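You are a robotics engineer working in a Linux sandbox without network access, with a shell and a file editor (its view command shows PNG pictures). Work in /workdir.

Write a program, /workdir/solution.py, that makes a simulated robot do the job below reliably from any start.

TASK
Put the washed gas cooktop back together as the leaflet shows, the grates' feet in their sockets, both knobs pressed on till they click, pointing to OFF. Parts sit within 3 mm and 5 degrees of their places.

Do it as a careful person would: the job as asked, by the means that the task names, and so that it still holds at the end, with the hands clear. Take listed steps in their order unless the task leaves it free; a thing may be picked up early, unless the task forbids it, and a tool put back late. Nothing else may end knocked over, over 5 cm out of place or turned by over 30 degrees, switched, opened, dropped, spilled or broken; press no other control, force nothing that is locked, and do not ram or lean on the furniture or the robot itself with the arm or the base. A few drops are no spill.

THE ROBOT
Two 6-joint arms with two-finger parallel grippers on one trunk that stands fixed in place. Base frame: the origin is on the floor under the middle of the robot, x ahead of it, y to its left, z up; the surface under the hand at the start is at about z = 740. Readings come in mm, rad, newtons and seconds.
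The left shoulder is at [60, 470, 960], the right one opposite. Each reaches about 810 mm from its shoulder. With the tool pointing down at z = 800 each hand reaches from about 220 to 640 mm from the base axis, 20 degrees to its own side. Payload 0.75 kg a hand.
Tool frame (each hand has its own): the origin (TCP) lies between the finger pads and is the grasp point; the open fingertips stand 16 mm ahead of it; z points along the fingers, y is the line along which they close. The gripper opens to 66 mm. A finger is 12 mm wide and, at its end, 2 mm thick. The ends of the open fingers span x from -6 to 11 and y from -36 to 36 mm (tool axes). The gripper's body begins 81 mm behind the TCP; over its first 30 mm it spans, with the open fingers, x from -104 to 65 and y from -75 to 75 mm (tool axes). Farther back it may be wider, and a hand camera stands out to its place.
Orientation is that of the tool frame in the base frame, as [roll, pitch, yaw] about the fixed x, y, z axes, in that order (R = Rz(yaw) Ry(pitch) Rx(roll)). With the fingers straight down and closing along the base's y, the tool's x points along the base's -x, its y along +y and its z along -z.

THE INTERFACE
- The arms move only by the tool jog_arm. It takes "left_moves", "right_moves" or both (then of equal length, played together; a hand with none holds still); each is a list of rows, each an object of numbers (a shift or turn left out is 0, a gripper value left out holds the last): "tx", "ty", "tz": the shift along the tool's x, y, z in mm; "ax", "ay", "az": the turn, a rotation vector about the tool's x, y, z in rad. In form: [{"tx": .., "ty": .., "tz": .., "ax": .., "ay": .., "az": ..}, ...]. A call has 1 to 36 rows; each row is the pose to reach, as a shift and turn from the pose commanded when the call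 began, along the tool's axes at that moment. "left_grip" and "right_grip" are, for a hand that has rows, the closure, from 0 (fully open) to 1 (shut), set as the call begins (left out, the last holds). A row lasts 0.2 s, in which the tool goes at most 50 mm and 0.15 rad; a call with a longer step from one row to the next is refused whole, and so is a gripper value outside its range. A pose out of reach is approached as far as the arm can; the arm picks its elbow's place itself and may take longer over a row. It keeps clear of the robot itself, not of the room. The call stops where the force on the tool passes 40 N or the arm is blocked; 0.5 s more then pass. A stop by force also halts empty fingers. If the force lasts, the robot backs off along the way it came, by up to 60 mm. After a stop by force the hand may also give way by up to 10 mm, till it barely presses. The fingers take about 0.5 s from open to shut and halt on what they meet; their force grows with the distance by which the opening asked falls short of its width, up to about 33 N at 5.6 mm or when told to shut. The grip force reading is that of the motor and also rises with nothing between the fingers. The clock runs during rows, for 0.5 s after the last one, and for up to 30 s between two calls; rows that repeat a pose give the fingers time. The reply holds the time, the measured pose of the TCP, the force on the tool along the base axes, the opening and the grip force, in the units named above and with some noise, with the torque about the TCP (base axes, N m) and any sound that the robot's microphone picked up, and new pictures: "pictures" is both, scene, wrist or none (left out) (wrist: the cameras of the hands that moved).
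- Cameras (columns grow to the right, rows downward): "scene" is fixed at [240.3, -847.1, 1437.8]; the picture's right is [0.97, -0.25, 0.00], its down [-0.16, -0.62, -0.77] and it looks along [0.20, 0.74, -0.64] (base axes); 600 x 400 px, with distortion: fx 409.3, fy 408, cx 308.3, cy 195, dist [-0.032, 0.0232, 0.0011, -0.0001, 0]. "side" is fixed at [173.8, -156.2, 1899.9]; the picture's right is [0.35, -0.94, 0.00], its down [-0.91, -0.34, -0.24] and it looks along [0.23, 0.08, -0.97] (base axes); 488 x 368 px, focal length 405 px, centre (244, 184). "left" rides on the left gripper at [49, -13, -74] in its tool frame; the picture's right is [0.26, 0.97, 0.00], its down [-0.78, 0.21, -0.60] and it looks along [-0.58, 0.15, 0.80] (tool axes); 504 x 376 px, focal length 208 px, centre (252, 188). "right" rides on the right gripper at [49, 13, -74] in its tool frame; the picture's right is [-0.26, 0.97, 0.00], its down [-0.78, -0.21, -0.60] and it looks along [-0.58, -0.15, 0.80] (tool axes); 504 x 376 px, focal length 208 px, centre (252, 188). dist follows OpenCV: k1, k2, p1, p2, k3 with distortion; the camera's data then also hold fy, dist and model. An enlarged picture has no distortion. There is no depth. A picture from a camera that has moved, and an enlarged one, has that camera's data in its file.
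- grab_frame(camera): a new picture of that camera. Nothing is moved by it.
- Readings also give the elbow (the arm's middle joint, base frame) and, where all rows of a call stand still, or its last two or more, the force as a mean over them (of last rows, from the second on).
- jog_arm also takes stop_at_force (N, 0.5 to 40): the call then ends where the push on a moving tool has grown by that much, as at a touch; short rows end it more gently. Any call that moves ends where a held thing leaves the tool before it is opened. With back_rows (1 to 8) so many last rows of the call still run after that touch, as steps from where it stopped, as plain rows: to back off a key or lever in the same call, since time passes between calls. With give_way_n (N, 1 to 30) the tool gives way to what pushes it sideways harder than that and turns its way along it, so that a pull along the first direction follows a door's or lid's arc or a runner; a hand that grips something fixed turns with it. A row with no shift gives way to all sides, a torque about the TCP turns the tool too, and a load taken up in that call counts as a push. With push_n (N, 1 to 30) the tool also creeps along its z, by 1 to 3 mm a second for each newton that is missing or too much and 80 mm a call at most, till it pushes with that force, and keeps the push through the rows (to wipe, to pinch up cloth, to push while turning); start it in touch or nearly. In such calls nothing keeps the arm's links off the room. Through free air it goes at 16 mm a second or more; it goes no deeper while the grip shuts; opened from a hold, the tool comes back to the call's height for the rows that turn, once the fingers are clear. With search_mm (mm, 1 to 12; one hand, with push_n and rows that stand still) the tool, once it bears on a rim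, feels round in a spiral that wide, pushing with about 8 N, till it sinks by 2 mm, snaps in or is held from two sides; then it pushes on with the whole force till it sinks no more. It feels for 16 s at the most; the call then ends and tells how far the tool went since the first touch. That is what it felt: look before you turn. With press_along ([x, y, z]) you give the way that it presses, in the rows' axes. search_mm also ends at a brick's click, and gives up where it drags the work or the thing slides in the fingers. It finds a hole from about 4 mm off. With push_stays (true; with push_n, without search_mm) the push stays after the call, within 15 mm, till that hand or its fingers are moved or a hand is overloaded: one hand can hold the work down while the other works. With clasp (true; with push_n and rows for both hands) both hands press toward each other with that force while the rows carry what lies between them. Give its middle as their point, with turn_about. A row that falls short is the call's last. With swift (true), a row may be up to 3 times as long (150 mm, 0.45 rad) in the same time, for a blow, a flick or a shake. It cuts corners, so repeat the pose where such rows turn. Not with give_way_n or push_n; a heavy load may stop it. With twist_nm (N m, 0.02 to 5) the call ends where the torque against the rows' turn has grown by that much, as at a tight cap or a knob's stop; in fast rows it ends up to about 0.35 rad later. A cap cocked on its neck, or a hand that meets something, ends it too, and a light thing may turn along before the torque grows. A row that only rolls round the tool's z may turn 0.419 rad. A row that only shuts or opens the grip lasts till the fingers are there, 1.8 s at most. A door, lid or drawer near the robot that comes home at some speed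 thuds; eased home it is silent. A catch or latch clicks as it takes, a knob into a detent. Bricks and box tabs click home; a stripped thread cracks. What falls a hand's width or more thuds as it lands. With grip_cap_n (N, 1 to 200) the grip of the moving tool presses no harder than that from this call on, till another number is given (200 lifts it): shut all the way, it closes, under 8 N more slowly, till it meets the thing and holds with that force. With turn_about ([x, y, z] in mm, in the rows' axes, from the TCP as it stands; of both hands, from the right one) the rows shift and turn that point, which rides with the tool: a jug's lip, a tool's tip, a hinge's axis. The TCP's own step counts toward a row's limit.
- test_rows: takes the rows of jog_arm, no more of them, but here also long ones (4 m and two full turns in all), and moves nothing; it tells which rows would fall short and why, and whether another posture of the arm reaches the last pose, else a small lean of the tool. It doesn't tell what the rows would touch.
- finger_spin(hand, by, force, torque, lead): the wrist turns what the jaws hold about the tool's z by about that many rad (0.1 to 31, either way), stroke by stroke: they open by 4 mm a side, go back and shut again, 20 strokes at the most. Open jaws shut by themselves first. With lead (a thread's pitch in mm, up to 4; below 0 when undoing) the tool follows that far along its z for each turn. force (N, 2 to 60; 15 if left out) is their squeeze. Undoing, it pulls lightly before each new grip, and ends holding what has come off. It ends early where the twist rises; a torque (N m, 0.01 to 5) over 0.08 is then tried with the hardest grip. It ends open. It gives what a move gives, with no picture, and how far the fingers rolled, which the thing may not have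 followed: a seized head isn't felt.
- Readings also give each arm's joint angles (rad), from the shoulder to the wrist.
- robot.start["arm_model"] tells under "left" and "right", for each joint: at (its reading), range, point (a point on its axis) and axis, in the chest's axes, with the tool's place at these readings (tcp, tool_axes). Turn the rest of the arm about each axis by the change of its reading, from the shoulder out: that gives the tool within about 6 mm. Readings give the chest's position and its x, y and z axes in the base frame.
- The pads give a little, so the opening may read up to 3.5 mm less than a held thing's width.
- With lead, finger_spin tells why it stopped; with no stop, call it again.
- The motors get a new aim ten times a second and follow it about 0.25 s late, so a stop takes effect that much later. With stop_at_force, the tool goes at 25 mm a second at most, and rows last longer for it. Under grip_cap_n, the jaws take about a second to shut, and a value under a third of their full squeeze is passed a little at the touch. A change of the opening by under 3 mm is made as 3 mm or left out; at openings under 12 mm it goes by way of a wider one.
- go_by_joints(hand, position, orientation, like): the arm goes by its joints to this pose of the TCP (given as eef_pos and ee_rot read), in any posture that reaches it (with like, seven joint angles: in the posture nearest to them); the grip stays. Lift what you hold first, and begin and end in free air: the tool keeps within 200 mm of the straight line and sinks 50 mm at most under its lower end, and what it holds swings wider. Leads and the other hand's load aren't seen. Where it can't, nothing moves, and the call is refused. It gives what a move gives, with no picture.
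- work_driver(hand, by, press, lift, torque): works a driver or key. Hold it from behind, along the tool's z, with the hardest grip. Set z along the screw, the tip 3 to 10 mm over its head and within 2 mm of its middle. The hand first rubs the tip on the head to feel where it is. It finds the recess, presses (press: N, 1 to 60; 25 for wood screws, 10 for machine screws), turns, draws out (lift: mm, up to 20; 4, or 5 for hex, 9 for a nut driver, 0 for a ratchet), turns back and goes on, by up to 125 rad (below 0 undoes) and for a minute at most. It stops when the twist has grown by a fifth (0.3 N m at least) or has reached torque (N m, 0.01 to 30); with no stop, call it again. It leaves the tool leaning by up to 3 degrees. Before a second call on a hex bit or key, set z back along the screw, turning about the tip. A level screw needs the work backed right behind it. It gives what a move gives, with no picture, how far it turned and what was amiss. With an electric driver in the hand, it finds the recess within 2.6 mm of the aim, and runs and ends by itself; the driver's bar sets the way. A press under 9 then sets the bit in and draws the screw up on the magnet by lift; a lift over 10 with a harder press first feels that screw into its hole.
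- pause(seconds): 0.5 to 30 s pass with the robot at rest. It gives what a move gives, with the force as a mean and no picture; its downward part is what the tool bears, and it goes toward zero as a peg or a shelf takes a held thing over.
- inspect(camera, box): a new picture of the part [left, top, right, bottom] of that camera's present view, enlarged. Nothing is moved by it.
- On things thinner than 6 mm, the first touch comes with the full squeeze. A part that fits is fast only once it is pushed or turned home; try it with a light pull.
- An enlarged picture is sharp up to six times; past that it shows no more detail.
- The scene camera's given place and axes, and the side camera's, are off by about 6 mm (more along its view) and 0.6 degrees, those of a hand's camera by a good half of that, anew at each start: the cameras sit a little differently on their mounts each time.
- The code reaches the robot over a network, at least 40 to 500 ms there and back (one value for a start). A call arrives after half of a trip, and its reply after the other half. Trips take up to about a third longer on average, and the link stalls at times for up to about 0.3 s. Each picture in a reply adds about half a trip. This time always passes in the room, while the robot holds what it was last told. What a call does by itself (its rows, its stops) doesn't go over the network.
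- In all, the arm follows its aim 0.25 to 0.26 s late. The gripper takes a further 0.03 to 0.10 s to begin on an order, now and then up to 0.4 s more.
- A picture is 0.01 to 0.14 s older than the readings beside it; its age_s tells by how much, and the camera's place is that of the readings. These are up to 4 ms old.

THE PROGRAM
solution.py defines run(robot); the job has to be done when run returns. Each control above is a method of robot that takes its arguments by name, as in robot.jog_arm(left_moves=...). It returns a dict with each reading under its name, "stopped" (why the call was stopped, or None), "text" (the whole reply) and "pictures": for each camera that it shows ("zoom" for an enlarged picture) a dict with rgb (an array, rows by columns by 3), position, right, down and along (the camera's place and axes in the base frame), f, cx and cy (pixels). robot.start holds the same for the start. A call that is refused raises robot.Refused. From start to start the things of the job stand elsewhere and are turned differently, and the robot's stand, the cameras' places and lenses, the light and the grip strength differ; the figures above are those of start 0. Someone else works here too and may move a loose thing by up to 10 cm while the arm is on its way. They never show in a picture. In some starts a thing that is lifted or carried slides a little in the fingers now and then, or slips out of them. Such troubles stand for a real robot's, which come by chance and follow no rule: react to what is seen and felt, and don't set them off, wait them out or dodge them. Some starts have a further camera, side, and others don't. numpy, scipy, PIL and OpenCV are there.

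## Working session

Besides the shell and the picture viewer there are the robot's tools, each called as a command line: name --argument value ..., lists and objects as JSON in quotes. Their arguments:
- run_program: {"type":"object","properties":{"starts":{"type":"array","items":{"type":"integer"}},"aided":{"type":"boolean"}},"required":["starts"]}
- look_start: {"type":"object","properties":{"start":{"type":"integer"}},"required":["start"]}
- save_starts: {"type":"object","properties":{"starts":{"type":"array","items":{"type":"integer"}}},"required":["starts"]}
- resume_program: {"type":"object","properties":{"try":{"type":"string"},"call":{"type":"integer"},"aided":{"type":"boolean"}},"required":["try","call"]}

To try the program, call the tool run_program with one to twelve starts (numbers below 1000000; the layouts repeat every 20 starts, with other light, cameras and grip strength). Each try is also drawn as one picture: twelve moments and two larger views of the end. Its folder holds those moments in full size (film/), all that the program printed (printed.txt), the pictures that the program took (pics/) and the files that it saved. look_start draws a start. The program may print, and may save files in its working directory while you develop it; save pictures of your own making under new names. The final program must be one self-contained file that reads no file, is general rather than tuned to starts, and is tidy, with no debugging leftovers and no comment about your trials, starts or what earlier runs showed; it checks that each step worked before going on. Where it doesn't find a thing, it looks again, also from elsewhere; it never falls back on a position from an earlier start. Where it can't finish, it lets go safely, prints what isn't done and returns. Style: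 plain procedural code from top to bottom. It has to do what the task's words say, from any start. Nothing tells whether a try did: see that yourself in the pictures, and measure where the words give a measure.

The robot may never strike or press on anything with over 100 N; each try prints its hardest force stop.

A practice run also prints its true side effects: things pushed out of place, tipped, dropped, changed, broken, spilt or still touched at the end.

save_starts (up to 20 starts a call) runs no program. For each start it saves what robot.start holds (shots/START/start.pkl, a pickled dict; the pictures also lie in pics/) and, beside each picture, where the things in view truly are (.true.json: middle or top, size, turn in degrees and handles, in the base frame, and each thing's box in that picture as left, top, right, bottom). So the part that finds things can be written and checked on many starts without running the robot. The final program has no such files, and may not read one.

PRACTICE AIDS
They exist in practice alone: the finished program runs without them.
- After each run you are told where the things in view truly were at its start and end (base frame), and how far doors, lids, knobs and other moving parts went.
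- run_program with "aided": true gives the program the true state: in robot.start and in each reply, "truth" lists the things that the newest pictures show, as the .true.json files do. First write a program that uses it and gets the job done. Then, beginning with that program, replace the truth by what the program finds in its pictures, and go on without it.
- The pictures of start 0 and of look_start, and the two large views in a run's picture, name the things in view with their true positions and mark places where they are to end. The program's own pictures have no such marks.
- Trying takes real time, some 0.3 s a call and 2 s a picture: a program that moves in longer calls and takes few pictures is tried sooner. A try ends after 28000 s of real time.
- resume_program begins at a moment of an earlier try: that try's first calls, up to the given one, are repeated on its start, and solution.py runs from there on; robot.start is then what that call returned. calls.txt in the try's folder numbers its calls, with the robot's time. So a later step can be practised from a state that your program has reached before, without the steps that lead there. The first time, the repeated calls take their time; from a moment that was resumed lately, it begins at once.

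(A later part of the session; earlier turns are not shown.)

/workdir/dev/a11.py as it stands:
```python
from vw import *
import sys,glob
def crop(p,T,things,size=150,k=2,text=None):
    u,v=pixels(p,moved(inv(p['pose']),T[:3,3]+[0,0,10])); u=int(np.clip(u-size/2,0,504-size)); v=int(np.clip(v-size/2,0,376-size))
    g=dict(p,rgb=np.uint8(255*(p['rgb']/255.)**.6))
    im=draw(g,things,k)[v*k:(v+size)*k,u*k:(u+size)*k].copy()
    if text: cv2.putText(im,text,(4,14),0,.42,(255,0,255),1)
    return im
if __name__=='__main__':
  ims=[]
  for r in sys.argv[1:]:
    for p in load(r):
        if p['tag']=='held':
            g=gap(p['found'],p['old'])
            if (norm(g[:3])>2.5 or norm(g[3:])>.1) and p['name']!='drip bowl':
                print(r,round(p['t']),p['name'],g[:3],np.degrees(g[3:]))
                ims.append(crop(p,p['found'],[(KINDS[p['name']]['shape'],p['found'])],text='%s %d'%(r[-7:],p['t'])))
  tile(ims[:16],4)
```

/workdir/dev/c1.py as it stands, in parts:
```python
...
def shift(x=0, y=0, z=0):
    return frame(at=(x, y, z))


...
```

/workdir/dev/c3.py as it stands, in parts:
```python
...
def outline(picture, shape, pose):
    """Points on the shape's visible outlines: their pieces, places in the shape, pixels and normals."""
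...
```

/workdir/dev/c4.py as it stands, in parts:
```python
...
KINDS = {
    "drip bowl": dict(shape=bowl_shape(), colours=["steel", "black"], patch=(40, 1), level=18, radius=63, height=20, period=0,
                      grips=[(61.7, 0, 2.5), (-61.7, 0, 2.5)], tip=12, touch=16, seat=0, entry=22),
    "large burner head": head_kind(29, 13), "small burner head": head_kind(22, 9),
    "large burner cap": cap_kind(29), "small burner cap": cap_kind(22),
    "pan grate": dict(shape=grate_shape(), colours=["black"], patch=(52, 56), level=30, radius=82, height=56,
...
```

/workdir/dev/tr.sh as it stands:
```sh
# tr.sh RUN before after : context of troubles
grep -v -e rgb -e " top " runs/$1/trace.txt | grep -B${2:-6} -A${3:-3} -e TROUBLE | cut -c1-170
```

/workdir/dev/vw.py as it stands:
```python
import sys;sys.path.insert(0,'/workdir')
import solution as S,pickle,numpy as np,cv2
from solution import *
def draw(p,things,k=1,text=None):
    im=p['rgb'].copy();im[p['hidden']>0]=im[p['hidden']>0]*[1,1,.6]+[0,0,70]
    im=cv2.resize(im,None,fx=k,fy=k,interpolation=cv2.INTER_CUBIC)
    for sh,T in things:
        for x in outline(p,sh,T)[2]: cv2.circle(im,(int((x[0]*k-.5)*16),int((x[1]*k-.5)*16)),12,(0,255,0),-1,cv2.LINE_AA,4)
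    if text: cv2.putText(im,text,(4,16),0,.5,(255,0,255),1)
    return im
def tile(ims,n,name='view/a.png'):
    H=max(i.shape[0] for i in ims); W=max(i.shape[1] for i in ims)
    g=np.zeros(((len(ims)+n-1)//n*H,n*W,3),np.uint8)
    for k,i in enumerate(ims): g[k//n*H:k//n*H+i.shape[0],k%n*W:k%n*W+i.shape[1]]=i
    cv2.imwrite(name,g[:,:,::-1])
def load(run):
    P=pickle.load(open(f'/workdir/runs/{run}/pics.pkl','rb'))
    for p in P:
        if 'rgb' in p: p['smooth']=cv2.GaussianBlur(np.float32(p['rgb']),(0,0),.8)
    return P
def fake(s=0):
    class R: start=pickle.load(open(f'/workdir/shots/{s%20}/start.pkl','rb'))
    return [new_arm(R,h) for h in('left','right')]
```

```bash
cd /workdir && sh dev/tr.sh 019_start10 5 2 | head -48; echo ====; grep -v rgb runs/019_start38/trace.txt | grep -e bowl -e look -e TROU | head -30; echo ===; sh dev/tr.sh 019_start22 24 0 | grep -v held; grep -e press -e lift -e snap runs/019_start22/trace.txt
```

```text
  grip [ 0.7  0.6 -0.1] 57.4
    held 0.97 0.97 57.4
  lift [0. 0.] 56.74 [-1.8 44.2  7.3  2.   5.1 -0.6]
    held 1.0 1.0 57.4
   ! 374 [] stopped in row 4 (right hand): the held thing left the tool; the commanded pose is now the measured one
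TROUBLE the large burner head has slipped out of the fingers 374.3
    seen large burner head 740.0 1.0 0.91 [ 383.3 -378.3  739.8] 1.71
large burner head left right 10.76 2.0 (0, 0, 58) False t 382.2
--
    look 0.93 [-0.1 -0.3  0.4] [ 0. -0.  0.]
    look 0.94 [0.7 0.2 0.3] [ 0.1 -0.8  0. ]
  grip [-0.7  0.5  0. ] 56.1
    held 0.97 0.96 56.1
   ! 417 [] stopped in row 7 (right hand): the held thing left the tool; the commanded pose is now the measured one
TROUBLE the large burner head has slipped out of the fingers 417.0
    seen large burner head 740.0 1.0 0.79 [ 383.2 -370.   739.7] 4.97
large burner head left right 10.75 2.0 (0, 0, 58) False t 425.0
--
    look 1.0 [0.2 0.1 0.7] [-0.1  0.  -0. ]
    look 0.94 [0.3 0.  0.3] [ 0.5 -0.2  0. ]
  grip [0.2 0.3 1. ] 56.1
    held 0.28 0.93 [ 1.  -0.1  0.5] [ 0.  -0.3 -0. ] 56.1
   ! 712 [] stopped in row 6 (right hand): the held thing left the tool; the commanded pose is now the measured one
TROUBLE the large burner cap has slipped out of the fingers 711.8
    seen large burner cap 740.0 1.0 0.9 [ 339.6 -263.4  739.2] 3.92
    seen large burner cap 740.0 1.0 0.87 [ 339.6 -263.3  739. ] 1.72
--
    held 0.48 0.61 42.2
  at [0.7 0.6 9.9] [0.1 0.5 0.1] [5.  2.4 1.2]
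    held 0.8 0.96 42.2
  at [1.4 0.9 2.7] [-0.  -0.3  0.2] [ 1.4  0.9 10.1]
  placed 0.96 [1.3 0.2 0.4] [-0.2 -0.3  0. ]
TROUBLE no hand can take the pan grate to its place 1057.0
TROUBLE no hand can take the pan grate to its place 1065.6
TROUBLE no hand can take the pan grate to its place 1073.5
TROUBLE no hand can take the pan grate to its place 1081.6
TROUBLE no hand can take the pan grate to its place 1090.1
TROUBLE no hand can take the pan grate to its place 1099.1
TROUBLE no hand can take the pan grate to its place 1111.1
TROUBLE no hand can take the pan grate to its place 1118.7
====
    seen drip bowl 740.0 0.94 0.75 [369.2 357.5 741. ] -7.32
    seen drip bowl 740.0 0.92 0.69 [ 417.2 -298.2  749.1] -14.38
    seen drip bowl 740.0 0.8 0.94 [366.5 362.1 741.1] 1.33
    seen drip bowl 740.0 0.81 0.93 [366.8 362.2 740.8] 10.69
    seen drip bowl 740.0 0.66 1.0 [873.6 648.8 738.2] 6.9
    seen drip bowl 740.0 0.61 1.0 [873.9 650.8 737.5] 10.36
    seen drip bowl 740.0 0.86 0.52 [ 420.7 -310.3  741. ] 2.25
    seen drip bowl 740.0 0.85 0.51 [ 417.8 -308.2  745.8] -6.71
    seen drip bowl 740.0 0.77 0.78 [ 419.3 -314.4  742.7] 0.75
    seen drip bowl 740.0 0.77 0.65 [367.3 360.5 734.4] 6.63
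    seen drip bowl 740.0 0.8 0.58 [369.2 355.5 745.6] -15.28
    seen drip bowl 740.0 0.78 0.89 [370.7 356.9 740.2] -1.46
    seen drip bowl 740.0 0.87 0.75 [ 421.9 -305.8  741.8] 9.91
    seen drip bowl 740.0 0.94 0.75 [ 422.5 -309.6  738.8] 11.83
    seen drip bowl 740.0 0.7 1.0 [ 422.2 -310.6  739. ] 2.88
    seen drip bowl 740.0 0.77 0.47 [ 422.2 -310.1  739.8] 1.59
    seen drip bowl 740.0 0.92 0.6 [371.1 337.6 751.2] -21.38
    seen drip bowl 740.0 0.92 0.75 [369.5 357.6 740.4] 2.91
    seen drip bowl 740.0 0.95 0.68 [ 424.2 -310.8  738. ] 0.96
    seen drip bowl 740.0 0.93 0.69 [ 416.6 -297.6  749.7] 14.44
    seen drip bowl 740.0 0.79 0.94 [366.8 361.5 741.7] 10.38
    seen drip bowl 740.0 0.76 0.93 [367.  361.6 742. ] -6.82
    seen drip bowl 740.0 0.67 1.0 [861.2 648.1 746.2] 6.0
    seen drip bowl 740.0 0.72 1.0 [928.2 649.4 762.8] 11.54
    seen drip bowl 740.0 0.91 0.54 [ 413.3 -303.3  753.8] 10.37
    seen drip bowl 740.0 0.86 0.52 [ 421.1 -310.2  742.7] -0.09
    seen drip bowl 740.0 0.8 0.76 [ 419.8 -314.1  742.7] 10.07
    seen drip bowl 740.0 0.63 1.0 [ 673.7 -407.2  741.5] 4.56
    seen drip bowl 740.0 0.86 0.64 [368.5 358.6 731.4] -18.87
    seen drip bowl 740.0 0.78 0.57 [369.2 355.3 745.7] -31.16
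===
  at [ 0.3 -0.2 36. ] [-0.   0.2 -0. ] [0.3 0.4 0.7]
  at [ 0.1  0.2 15.3] [ 0.1  0.2 -0. ] [ 0.7 -0.9  0.8]
  at [2.5 0.1 4.7] [-0.2 -0.6  0.3] [ 4.  -4.6 10.2]
  at [-1.9  0.3 18.9] [0.2 1.  0.4] [-0.3  0.1 -4.5]
  at [ 1.5 -0.2 13.8] [-0.1  0.2 -0.1] [-1.2  1.1  0.9]
  at [2.3 0.3 5.1] [-0.2 -0.5  0.3] [ 2.1 -3.   9.8]
  at [ 0.5  0.7 21.1] [-0.   0.7  0.2] [ 3.5 -1.9 -4.1]
  at [ 1.1  1.1 13.6] [ 0.2  0.7 -0.1] [ 0.2 -0.5  1.9]
  at [2.6 0.1 5. ] [-0.1 -0.8  0.2] [ 6.  -5.2 11.5]
  at [-0.6  0.6 18.3] [0.  0.5 0.2] [ 0.1 -0.6 -5.4]
  at [ 1.6  0.1 13.5] [0.  0.2 0.1] [ 1.2 -1.2  0.8]
  at [ 2.5 -0.4  4.7] [-0.3 -0.6  0.2] [ 0.1  0.2 10.3]
TROUBLE the large burner cap does not go into its seat 631.0
  lift [0. 0.] 57.01 [-0.1 40.7 14.5 -4.4 -5.9 10.4]
  lift [0. 0.] 58.03 [-2.  36.3 13.9  4.5 -7.7 -3.9]
  lift [0. 0.] 44.74 [ 0.6 69.3 -0.7 -0.7  5.7 -0.7]
  lift [0. 0.] 44.31 [-1.4 63.8 14.4  1.7 -2.4 -2. ]
  lift [0. 0.] 53.87 [ 0.6 48.9 12.4 -0.  -5.5 -5.9]
  lift [0. 0.] 56.43 [  1.6  42.4  13.2   0.8 -11.1  -1.7]
  lift [0. 0.] 54.99 [-2.8 46.9 11.4  3.2 -0.1 -2.7]
  lift [0. 0.] 43.93 [-0.3 66.3 11.5 -4.7  3.4  7.3]
  lift [0. 0.] 45.47 [-0.9 59.3 22.9 -1.3 -7.6  1.1]
  lift [0. 0.] 58.71 [  0.6  31.6  17.3  -2.7 -11.2   0.8]
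  press 9 [-10.1  10.3   3.4] [-0.9  0.2  0.8] [ 0. -0. -0.]
  press 12 [ 0.  -0.3 10.7] [-1.7  1.   0.8] [ 0.3  0.1 -0.2]
  press 15 [-1.2  3.2  9.4] [-1.9  1.2  0.9] [ 0.2  0.1 -0.2]
  press 18 [  8.2 -11.6  18.7] [-1.9  1.2  0.6] [ 0.2  0.1 -0.2]
  press 21 [-5.4  6.9 15.3] [-1.3  0.5  0.6] [ 0.2  0.1 -0.2]
  press 24 [-1.   3.4 20.8] [-1.8  1.   0.5] [ 0.3  0.1 -0.2]
   ! 1077 ['heard: snap'] None
  press 27 [ 4.2 -6.5 25.8] [-1.1  0.7 -0.6] [ 0.1 -0.1 -0.1]
  lift [0. 0.] 59.28 [ -1.1  31.   17.9   3.  -10.3  -3.1]
  press 9 [1.9 2.  9.7] [-0.2 -0.7 -0.9] [ 0.1 -0.  -0.1]
  press 12 [-1.1 -1.9  8.6] [-0.1 -0.7 -0.8] [ 0.1 -0.  -0.1]
  press 15 [-1.6 -0.5 11.2] [-0.1 -0.8 -0.9] [ 0.1  0.1 -0.1]
   ! 1163 ['heard: snap'] None
  press 18 [ 3.2  3.8 17.9] [-0.  -0.6 -2. ] [ 0.2 -0.  -0. ]
```

```bash
cd /workdir && cat > dev/a12.py <<'E'
from a11 import *
P=load('019_start38');sh=KINDS['drip bowl']['shape']
ims=[]
for p in P:
    if p['tag']=='look': ims.append(crop(p,p['found'],[(sh,p['found'])],200,2,'look'));ims.append(crop(p,p['found'],[],200,2))
sv=[p for p in P if p['tag']=='survey']
for p in sv[:14]:
    for c in((371,353),(419,-314)):
        T=shift(*c,740)
        if len(outline(p,sh,T)[0])>120 and len(ims)<12: ims.append(crop(p,T,[(sh[2:3],T)],130,3,'%d'%p['t']))
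tile(ims,4)
E
python3 dev/a12.py; grep -e look -e TROU -e "^drip" runs/019_start38/trace.txt; grep -e grate runs/019_start10/trace.txt | head -5
```

```text
drip bowl left left 0.51 6.0 (-61.7, 0, 2.5) True t 331.8
    look 0.46 [-1.4 11.9 -5.9] [1.8 1.4 0.1]
    look 0.46 [-1.9  8.6 -5.4] [0.8 1.  0. ]
TROUBLE the drip bowl is not where it was 348.7
    seen pan grate 740.0 1.0 1.0 [752.8 282.8 737.3] 87.72
    seen pan grate 740.0 1.0 0.82 [749.9 286.3 737.3] 87.4
    seen pan grate 740.0 1.0 0.9 [752.  286.4 737.6] 87.57
    seen pan grate 740.0 1.0 0.89 [751.7 286.4 737.5] 87.59
    seen pan grate 740.0 1.0 0.41 [749.  288.9 735.9] 87.69
```

View /workdir/view/a.png

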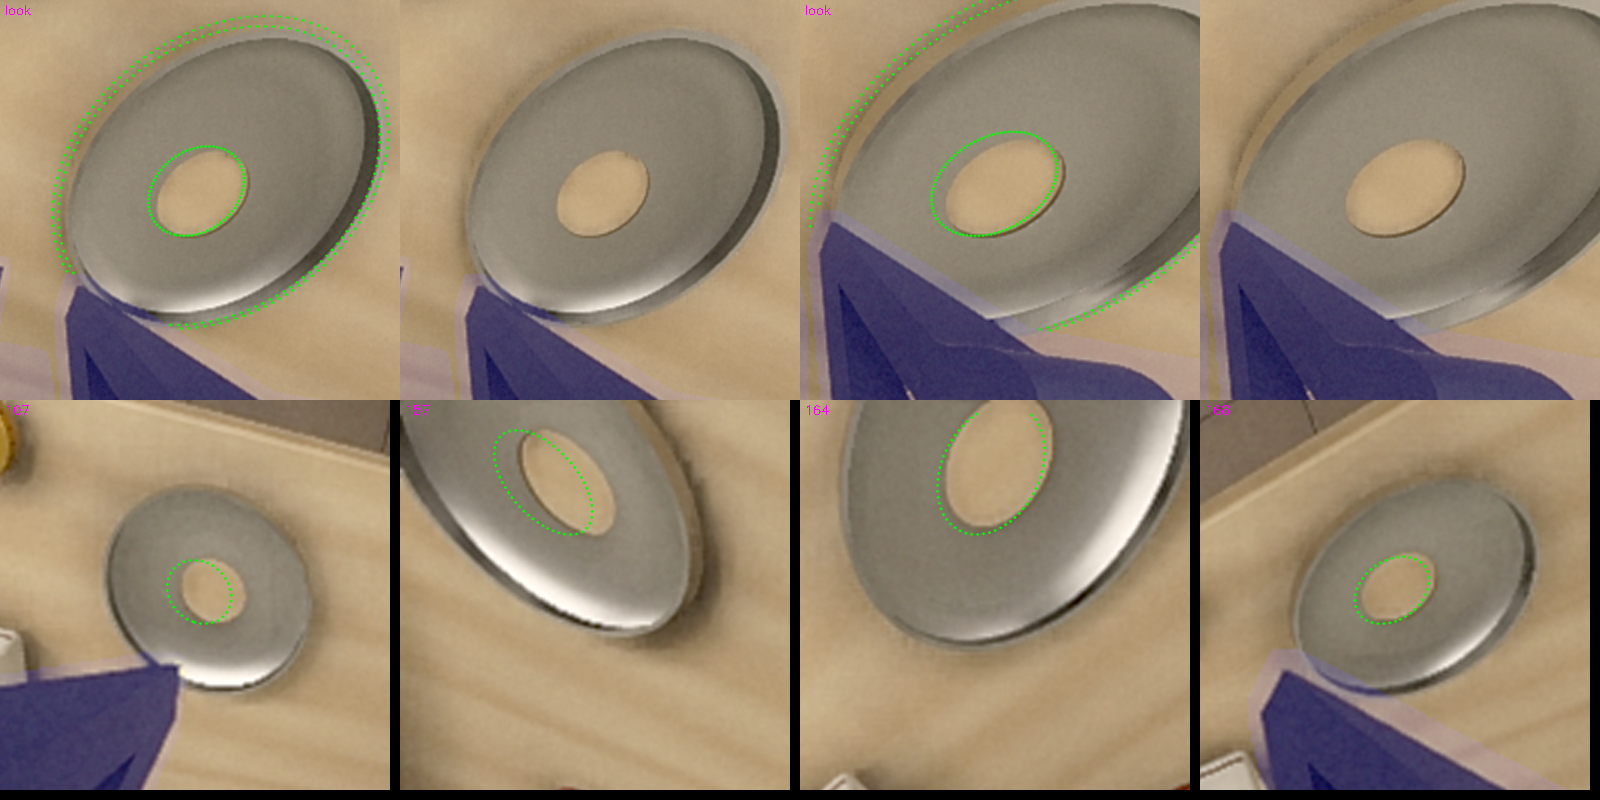

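```bash
cd /workdir && ls && wc -l dev/c*.py dev/dbg.py && cat dev/c1*.py dev/c2*.py
```

```text
build.sh
dev
pics
runs
shots
solution.py
start0
view
   68 dev/c1.py
  238 dev/c2.py
  343 dev/c3.py
  199 dev/c4.py
  383 dev/c5.py
   12 dev/cook.py
   24 dev/dbg.py
 1267 total
"""Puts the washed two-burner gas cooktop back together, in the leaflet's order.

Both arms first calibrate themselves on the cooktop with their hand cameras. Each
part is then found, gripped, measured in the fingers, steered onto its place and
checked there. Lengths are in mm, angles in rad, poses are 4 x 4 matrices.
"""
import cv2
import numpy as np
from numpy.linalg import inv, norm
from scipy.ndimage import map_coordinates
from scipy.optimize import least_squares
from scipy.spatial.transform import Rotation


class Trouble(Exception):
    """A step did not work."""


# ---------------------------------------------------------------- poses


def frame(rot=np.eye(3), at=(0, 0, 0)):
    pose = np.eye(4)
    pose[:3, :3], pose[:3, 3] = rot, at
    return pose


def shift(x=0, y=0, z=0):
    return frame(at=(x, y, z))


def turn(x=0, y=0, z=0):
    return frame(cv2.Rodrigues(np.array([x, y, z], float))[0])


def to_step(pose):
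    return np.r_[pose[:3, 3], Rotation.from_matrix(pose[:3, :3]).as_rotvec()]


def nudged(pose, step):
    """The pose shifted and turned in place, along the base axes."""
    return frame(turn(*step[3:])[:3, :3] @ pose[:3, :3], pose[:3, 3] + step[:3])


def gap(a, b):
    """The step, along the base axes, that leads from pose b to pose a."""
    return to_step(frame(a[:3, :3] @ b[:3, :3].T, a[:3, 3] - b[:3, 3]))


def moved(pose, points):
    return np.asarray(points, float) @ pose[:3, :3].T + pose[:3, 3]


def heading_of(pose):
    return np.arctan2(pose[1, 0], pose[0, 0])


def lean_of(pose):
    return np.arccos(np.clip(pose[2, 2], -1, 1))


def tool_at(at, heading, lean):
    """The tool pointing down, leaning forward along the heading, its camera behind."""
    return shift(*at) @ turn(z=heading) @ turn(y=np.pi - lean)


def wrap(angle, period=2 * np.pi):
    return (angle + period / 2) % period - period / 2


# ---------------------------------------------------------------- arms

JOINTS = [0, 1, 3, 4, 5, 6]
AXES = (2, 1, 1, 2, 1, 2)
WAIST, SHOULDER, ELBOW, TWIST, WRIST, ROLL = range(6)
ROW_KEYS = ("tx", "ty", "tz", "ax", "ay", "az")
OPEN = 66.0
STRETCH = 596.0
SAG = np.array([0, 0.010, 0.006, 0, 0, 0])
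STIFFNESS = np.array([165, 280, 370, 60, 120, 20]) * 1000


def new_arm(robot, name):
    """An arm's record. Its joint angles are counted so that both arms are alike."""
    model, side = robot.start["arm_model"][name], 1 if name == "left" else -1
    chain = np.array([model["point"][1], model["point"][3], model["point"][5], model["tcp"]])
    upper, forearm, hand = norm(np.diff(chain, axis=0), axis=1)
    crook = np.arccos((chain[1, 2] - chain[0, 2]) / upper) - model["at"][1]
    lens = np.array([[0.256 * side, 0.9667, 0], [-0.7759, 0.2055 * side, -0.5964],
                     [-0.5765, 0.1527 * side, 0.8027]])
    mount = frame(Rotation.from_matrix(lens.T).as_matrix(), (48.7, -12.9 * side, -73.7))
    arm = dict(
        robot=robot, name=name, side=side, links=(0, upper, forearm, 0, hand, 0),
        shoulder=chain[0] + [0, 0, round(robot.start["chest position"][2], -1)],
        signs=np.array([-side, 1, 1, -side, 1, -side]), zero=np.array([0, crook, -crook, 0, 0, 0]),
        told_mount=mount, mount=mount, offset=np.zeros(6), held=None, anchored=False)
    limits = np.array(model["range"])[JOINTS].T + arm["zero"]
    arm["lowest"], arm["highest"] = limits[0] + 0.03, limits[1] - 0.03
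    arm["lowest"][ELBOW] = 0.12
    read(arm, robot.start)
    arm["aim"] = arm["q"].copy()
    return arm


def forward(arm, q):
    """The tool's pose and the Jacobian at these joint angles."""
    pose, axes, points = shift(*arm["shoulder"]), [], []
    for axis, angle, length in zip(AXES, q, arm["links"]):
        axes.append(pose[:3, axis])
        points.append(pose[:3, 3])
        pose = pose @ turn(*np.eye(3)[axis] * angle) @ shift(z=length)
    return pose, np.vstack([np.cross(axes, pose[:3, 3] - points).T, np.transpose(axes)])


def joints_for(arm, pose):
    """The joint angles for a pose, elbow up and wrist bent down; a stretched arm if it is too far."""
    _, upper, forearm, _, hand, _ = arm["links"]
    wrist = pose[:3, 3] - hand * pose[:3, 2] - arm["shoulder"]
    waist = np.arctan2(wrist[1], wrist[0])
    elbow = np.arccos(np.clip((wrist @ wrist - upper ** 2 - forearm ** 2) / (2 * upper * forearm), -1, 1))
    shoulder = (np.arctan2(norm(wrist[:2]), wrist[2])
                - np.arctan2(forearm * np.sin(elbow), upper + forearm * np.cos(elbow)))
    rest = ((turn(z=waist) @ turn(y=shoulder + elbow)).T @ pose)[:3, :3]
    return np.array([waist, shoulder, elbow, np.arctan2(rest[1, 2], rest[0, 2]), lean_of(rest),
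                     np.arctan2(rest[2, 1], -rest[2, 0])])


def strain(arm, pose, margin=0.25):
    """How awkward a pose is for the arm; infinite where it is within a margin of not working there."""
    q = joints_for(arm, pose)
    spare = np.r_[2 * (q - arm["lowest"]), 2.5 * (arm["highest"] - q), q[ELBOW] - 0.05, q[WRIST], 1.95 - abs(q[TWIST])]
    if spare.min() < margin:
        return np.inf
    return ((max(0, 0.9 - q[ELBOW]) / 0.3) ** 2 + (max(0, 0.7 - q[WRIST]) / 0.3) ** 2 + (q[ROLL] / 1.6) ** 4
            + (max(0, abs(q[TWIST]) - 0.5) / 0.7) ** 2)


def note_pose(arm, told, q):
    """Keeps the joint angles near q that give the pose which the robot tells."""
    scale = np.array([1, 1, 1, 200, 200, 200])
    for _ in range(2):
        now, jac = forward(arm, q)
        jac = jac * scale[:, None]
        q = q + np.linalg.solve(jac.T @ jac + 900 * np.eye(6), jac.T @ (gap(told, now) * scale))
    arm["q"] = q


def read(arm, reply):
    name = arm["name"]
    told = frame(Rotation.from_euler("xyz", reply[name + "_ee_rot"]).as_matrix(), reply[name + "_eef_pos"])
    note_pose(arm, told, np.array(reply[name + "_joint angles"])[JOINTS] * arm["signs"] + arm["zero"])
    arm["opening"] = reply[name + "_opening"]
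    arm["force"] = np.array(reply[name + "_wrist_force"])
    return reply


def tool_pose(arm):
    """Where the tool truly is, by the calibration."""
    return forward(arm, arm["q"] + arm["offset"])[0]


def anchor(arm):
    """In free air: gives the arm an absolute aim, so that later rows count from a known pose."""
    pose = forward(arm, arm["aim"])[0]
    like = np.insert((arm["aim"] - arm["zero"]) * arm["signs"], 2, 0)
    read(arm, arm["robot"].go_by_joints(
        hand=arm["name"], position=pose[:3, 3].tolist(), like=like.tolist(),
        orientation=Rotation.from_matrix(pose[:3, :3]).as_euler("xyz").tolist()))
    arm["anchored"] = True


def send(arm, aims, grip=None, **options):
    """Plays these joint aims, one a row, and returns the last reply."""
    name = arm["name"]
    if grip is not None:
        options[name + "_grip"] = float(grip)
    for first in range(0, len(aims), 36):
        part = np.clip(aims[first:first + 36], arm["lowest"], arm["highest"])
        back = inv(forward(arm, arm["aim"])[0])
        rows = [dict(zip(ROW_KEYS, to_step(back @ forward(arm, q)[0]).tolist())) for q in part]
        reply = read(arm, arm["robot"].jog_arm(**{name + "_moves": rows}, **options))
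        arm["aim"] = (arm["q"] if reply["stopped"] else part[-1]).copy()
        arm["anchored"] = arm["anchored"] and not reply["stopped"]
        logged(arm, part[-1], reply)
        if arm["held"] and arm["opening"] < arm["empty"]:
            raise Trouble("the %s has slipped out of the fingers" % arm["held"]["name"])
        if reply["stopped"]:
            break
    return reply


def steps_between(arm, first, last, pace):
    """Joint aims from first to last, at most pace mm a row."""
    probes = [forward(arm, first + (last - first) * k / 2)[0] for k in range(3)]
    steps = np.array([gap(a, b) for a, b in zip(probes, probes[1:])])
    rows = 2 * max(norm(steps[:, :3], axis=1).max() / pace, norm(steps[:, 3:], axis=1).max() / 0.13)
    return list(np.linspace(first, last, int(rows) + 2)[1:])


def drive(arm, path, pace=40, **options):
    """Goes through these true joint angles, leading the shoulder by what its friction costs."""
    aims, shoulder, aim = [], arm["q"][SHOULDER], arm["aim"]
    for goal in path:
        goal = goal - arm["offset"]
        new = goal - SAG
        if goal[SHOULDER] < shoulder:
            new[SHOULDER] -= 0.018 + 0.018 * np.sin(goal[SHOULDER])
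        aims += steps_between(arm, aim, new, pace)
        shoulder, aim = goal[SHOULDER], new
    return send(arm, aims + aims[-1:], **options)


def to_polar(arm, pose):
    """A pose as the wrist's bearing, radius and height and the tool's heading, roll and lean."""
    wrist = pose[:3, 3] - arm["links"][WRIST] * pose[:3, 2] - arm["shoulder"]
    bearing = np.arctan2(wrist[1], wrist[0])
    upright = turn(z=-bearing) @ pose @ turn(y=np.pi)
    return np.r_[bearing, norm(wrist[:2]), wrist[2], Rotation.from_matrix(upright[:3, :3]).as_euler("ZXY")]


def from_polar(arm, polar):
    rot = Rotation.from_euler("ZXY", polar[3:]).as_matrix()
    return (shift(*arm["shoulder"]) @ turn(z=polar[0]) @ frame(rot, (polar[1], 0, polar[2]))
            @ turn(y=np.pi) @ shift(z=arm["links"][WRIST]))


def glide(arm, *goals, pace=20, **options):
    """Takes the tool through these poses, swinging about the shoulder."""
    last, path = to_polar(arm, tool_pose(arm)), []
    for goal in goals:
        polar = to_polar(arm, goal)
        count = int(norm((polar - last) * [last[1] + 100, 1, 1, 180, 180, 180]) / pace) + 1
        path += [joints_for(arm, from_polar(arm, p)) for p in np.linspace(last, polar, count + 1)[1:]]
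        last = polar
    return drive(arm, path, pace=min(45, pace + 20), **options)


def raised(arm, pose, height, radius=STRETCH):
    """The pose lifted, and drawn in towards the shoulder as far as that needs."""
    polar = to_polar(arm, shift(z=height) @ pose)
    polar[1] = min(polar[1], radius, np.sqrt(STRETCH ** 2 - polar[2] ** 2))
    return from_polar(arm, polar)


def drawn_in(arm, pose):
    """The pose as near to the shoulder as is handy for swinging round."""
    poses = (raised(arm, pose, 0, radius) for radius in range(440, 561, 20))
    return next((near for near in poses if strain(arm, near) < np.inf), pose)


def miss(arm, goal, point):
    return gap(goal @ shift(*point), tool_pose(arm) @ shift(*point))


def steer(arm, error, point, **options):
    """Makes one small step of a point of the tool.

    The shoulder, which sticks hard, is only ever lowered. Rocking the wrist a
    little makes the arm take up steps that are otherwise too small for it.
    """
    now, jac = forward(arm, arm["q"] + arm["offset"])
    jac[:3] += np.cross(jac[3:].T, now[:3, :3] @ point).T
    scale, damping = np.array([1, 1, 1, 60, 60, 150]), np.array([5.0, 25, 25, 3, 3, 3])
    jac *= scale[:, None]
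    error = error / max(1, norm(error[:3]) / 15, norm(error[3:]) / 0.06)
    step = np.linalg.solve(jac.T @ jac + np.diag(damping ** 2), jac.T @ (error * scale))
    if step[SHOULDER] < 0:
        damping[SHOULDER] = 1e5
        step = np.linalg.solve(jac.T @ jac + np.diag(damping ** 2), jac.T @ (error * scale))
    aim = np.clip(arm["aim"] + step, arm["q"] - 0.08, arm["q"] + 0.06)
    if step[SHOULDER] > 0.001:
        aim[SHOULDER] = max(aim[SHOULDER], arm["q"][SHOULDER] + step[SHOULDER] - 0.02)
    rocking = [aim + 0.006 * np.eye(6)[ROLL], aim] * 5
    return send(arm, steps_between(arm, arm["aim"], aim, 12) + rocking + [aim], **options)


def settle(arm, goal, point=(0, 0, 0), within=0.7, height=1.0, tries=10):
    """Works a point of the tool down onto its place in the goal pose. Returns what is left."""
    for _ in range(tries):
        error = miss(arm, goal, point)
        if norm(error[:2]) < within and abs(error[2]) < height and abs(error[5]) < 0.008:
            break
        steer(arm, error * 0.75, point)
    return miss(arm, goal, point)


def descend(arm, goal, point=(0, 0, 0), step=10):
    """Lowers the tool towards a pose, correcting its course at each step. Tells if nothing bore it up."""
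    stalls, error = 0, miss(arm, goal, point)
    while error[2] < -step / 3:
        down, before = min(-error[2], step), error[2]
        steer(arm, np.r_[0.7 * error[:2], -down, 0.7 * error[3:]], point)
        error = miss(arm, goal, point)
        stalls = stalls + 1 if error[2] - before < 0.4 * down else 0
        if stalls > 6 or stalls and arm["force"][2] > 9:
            return False
    return True


def relax(arm):
    """Ends any push: aims the arm at where it is."""
    return send(arm, steps_between(arm, arm["aim"], arm["q"] - SAG, 12) + [arm["q"] - SAG])


def set_grip(arm, opening, rows=4, **options):
    return send(arm, [arm["aim"]] * rows, grip=1 - opening / OPEN, **options)
```

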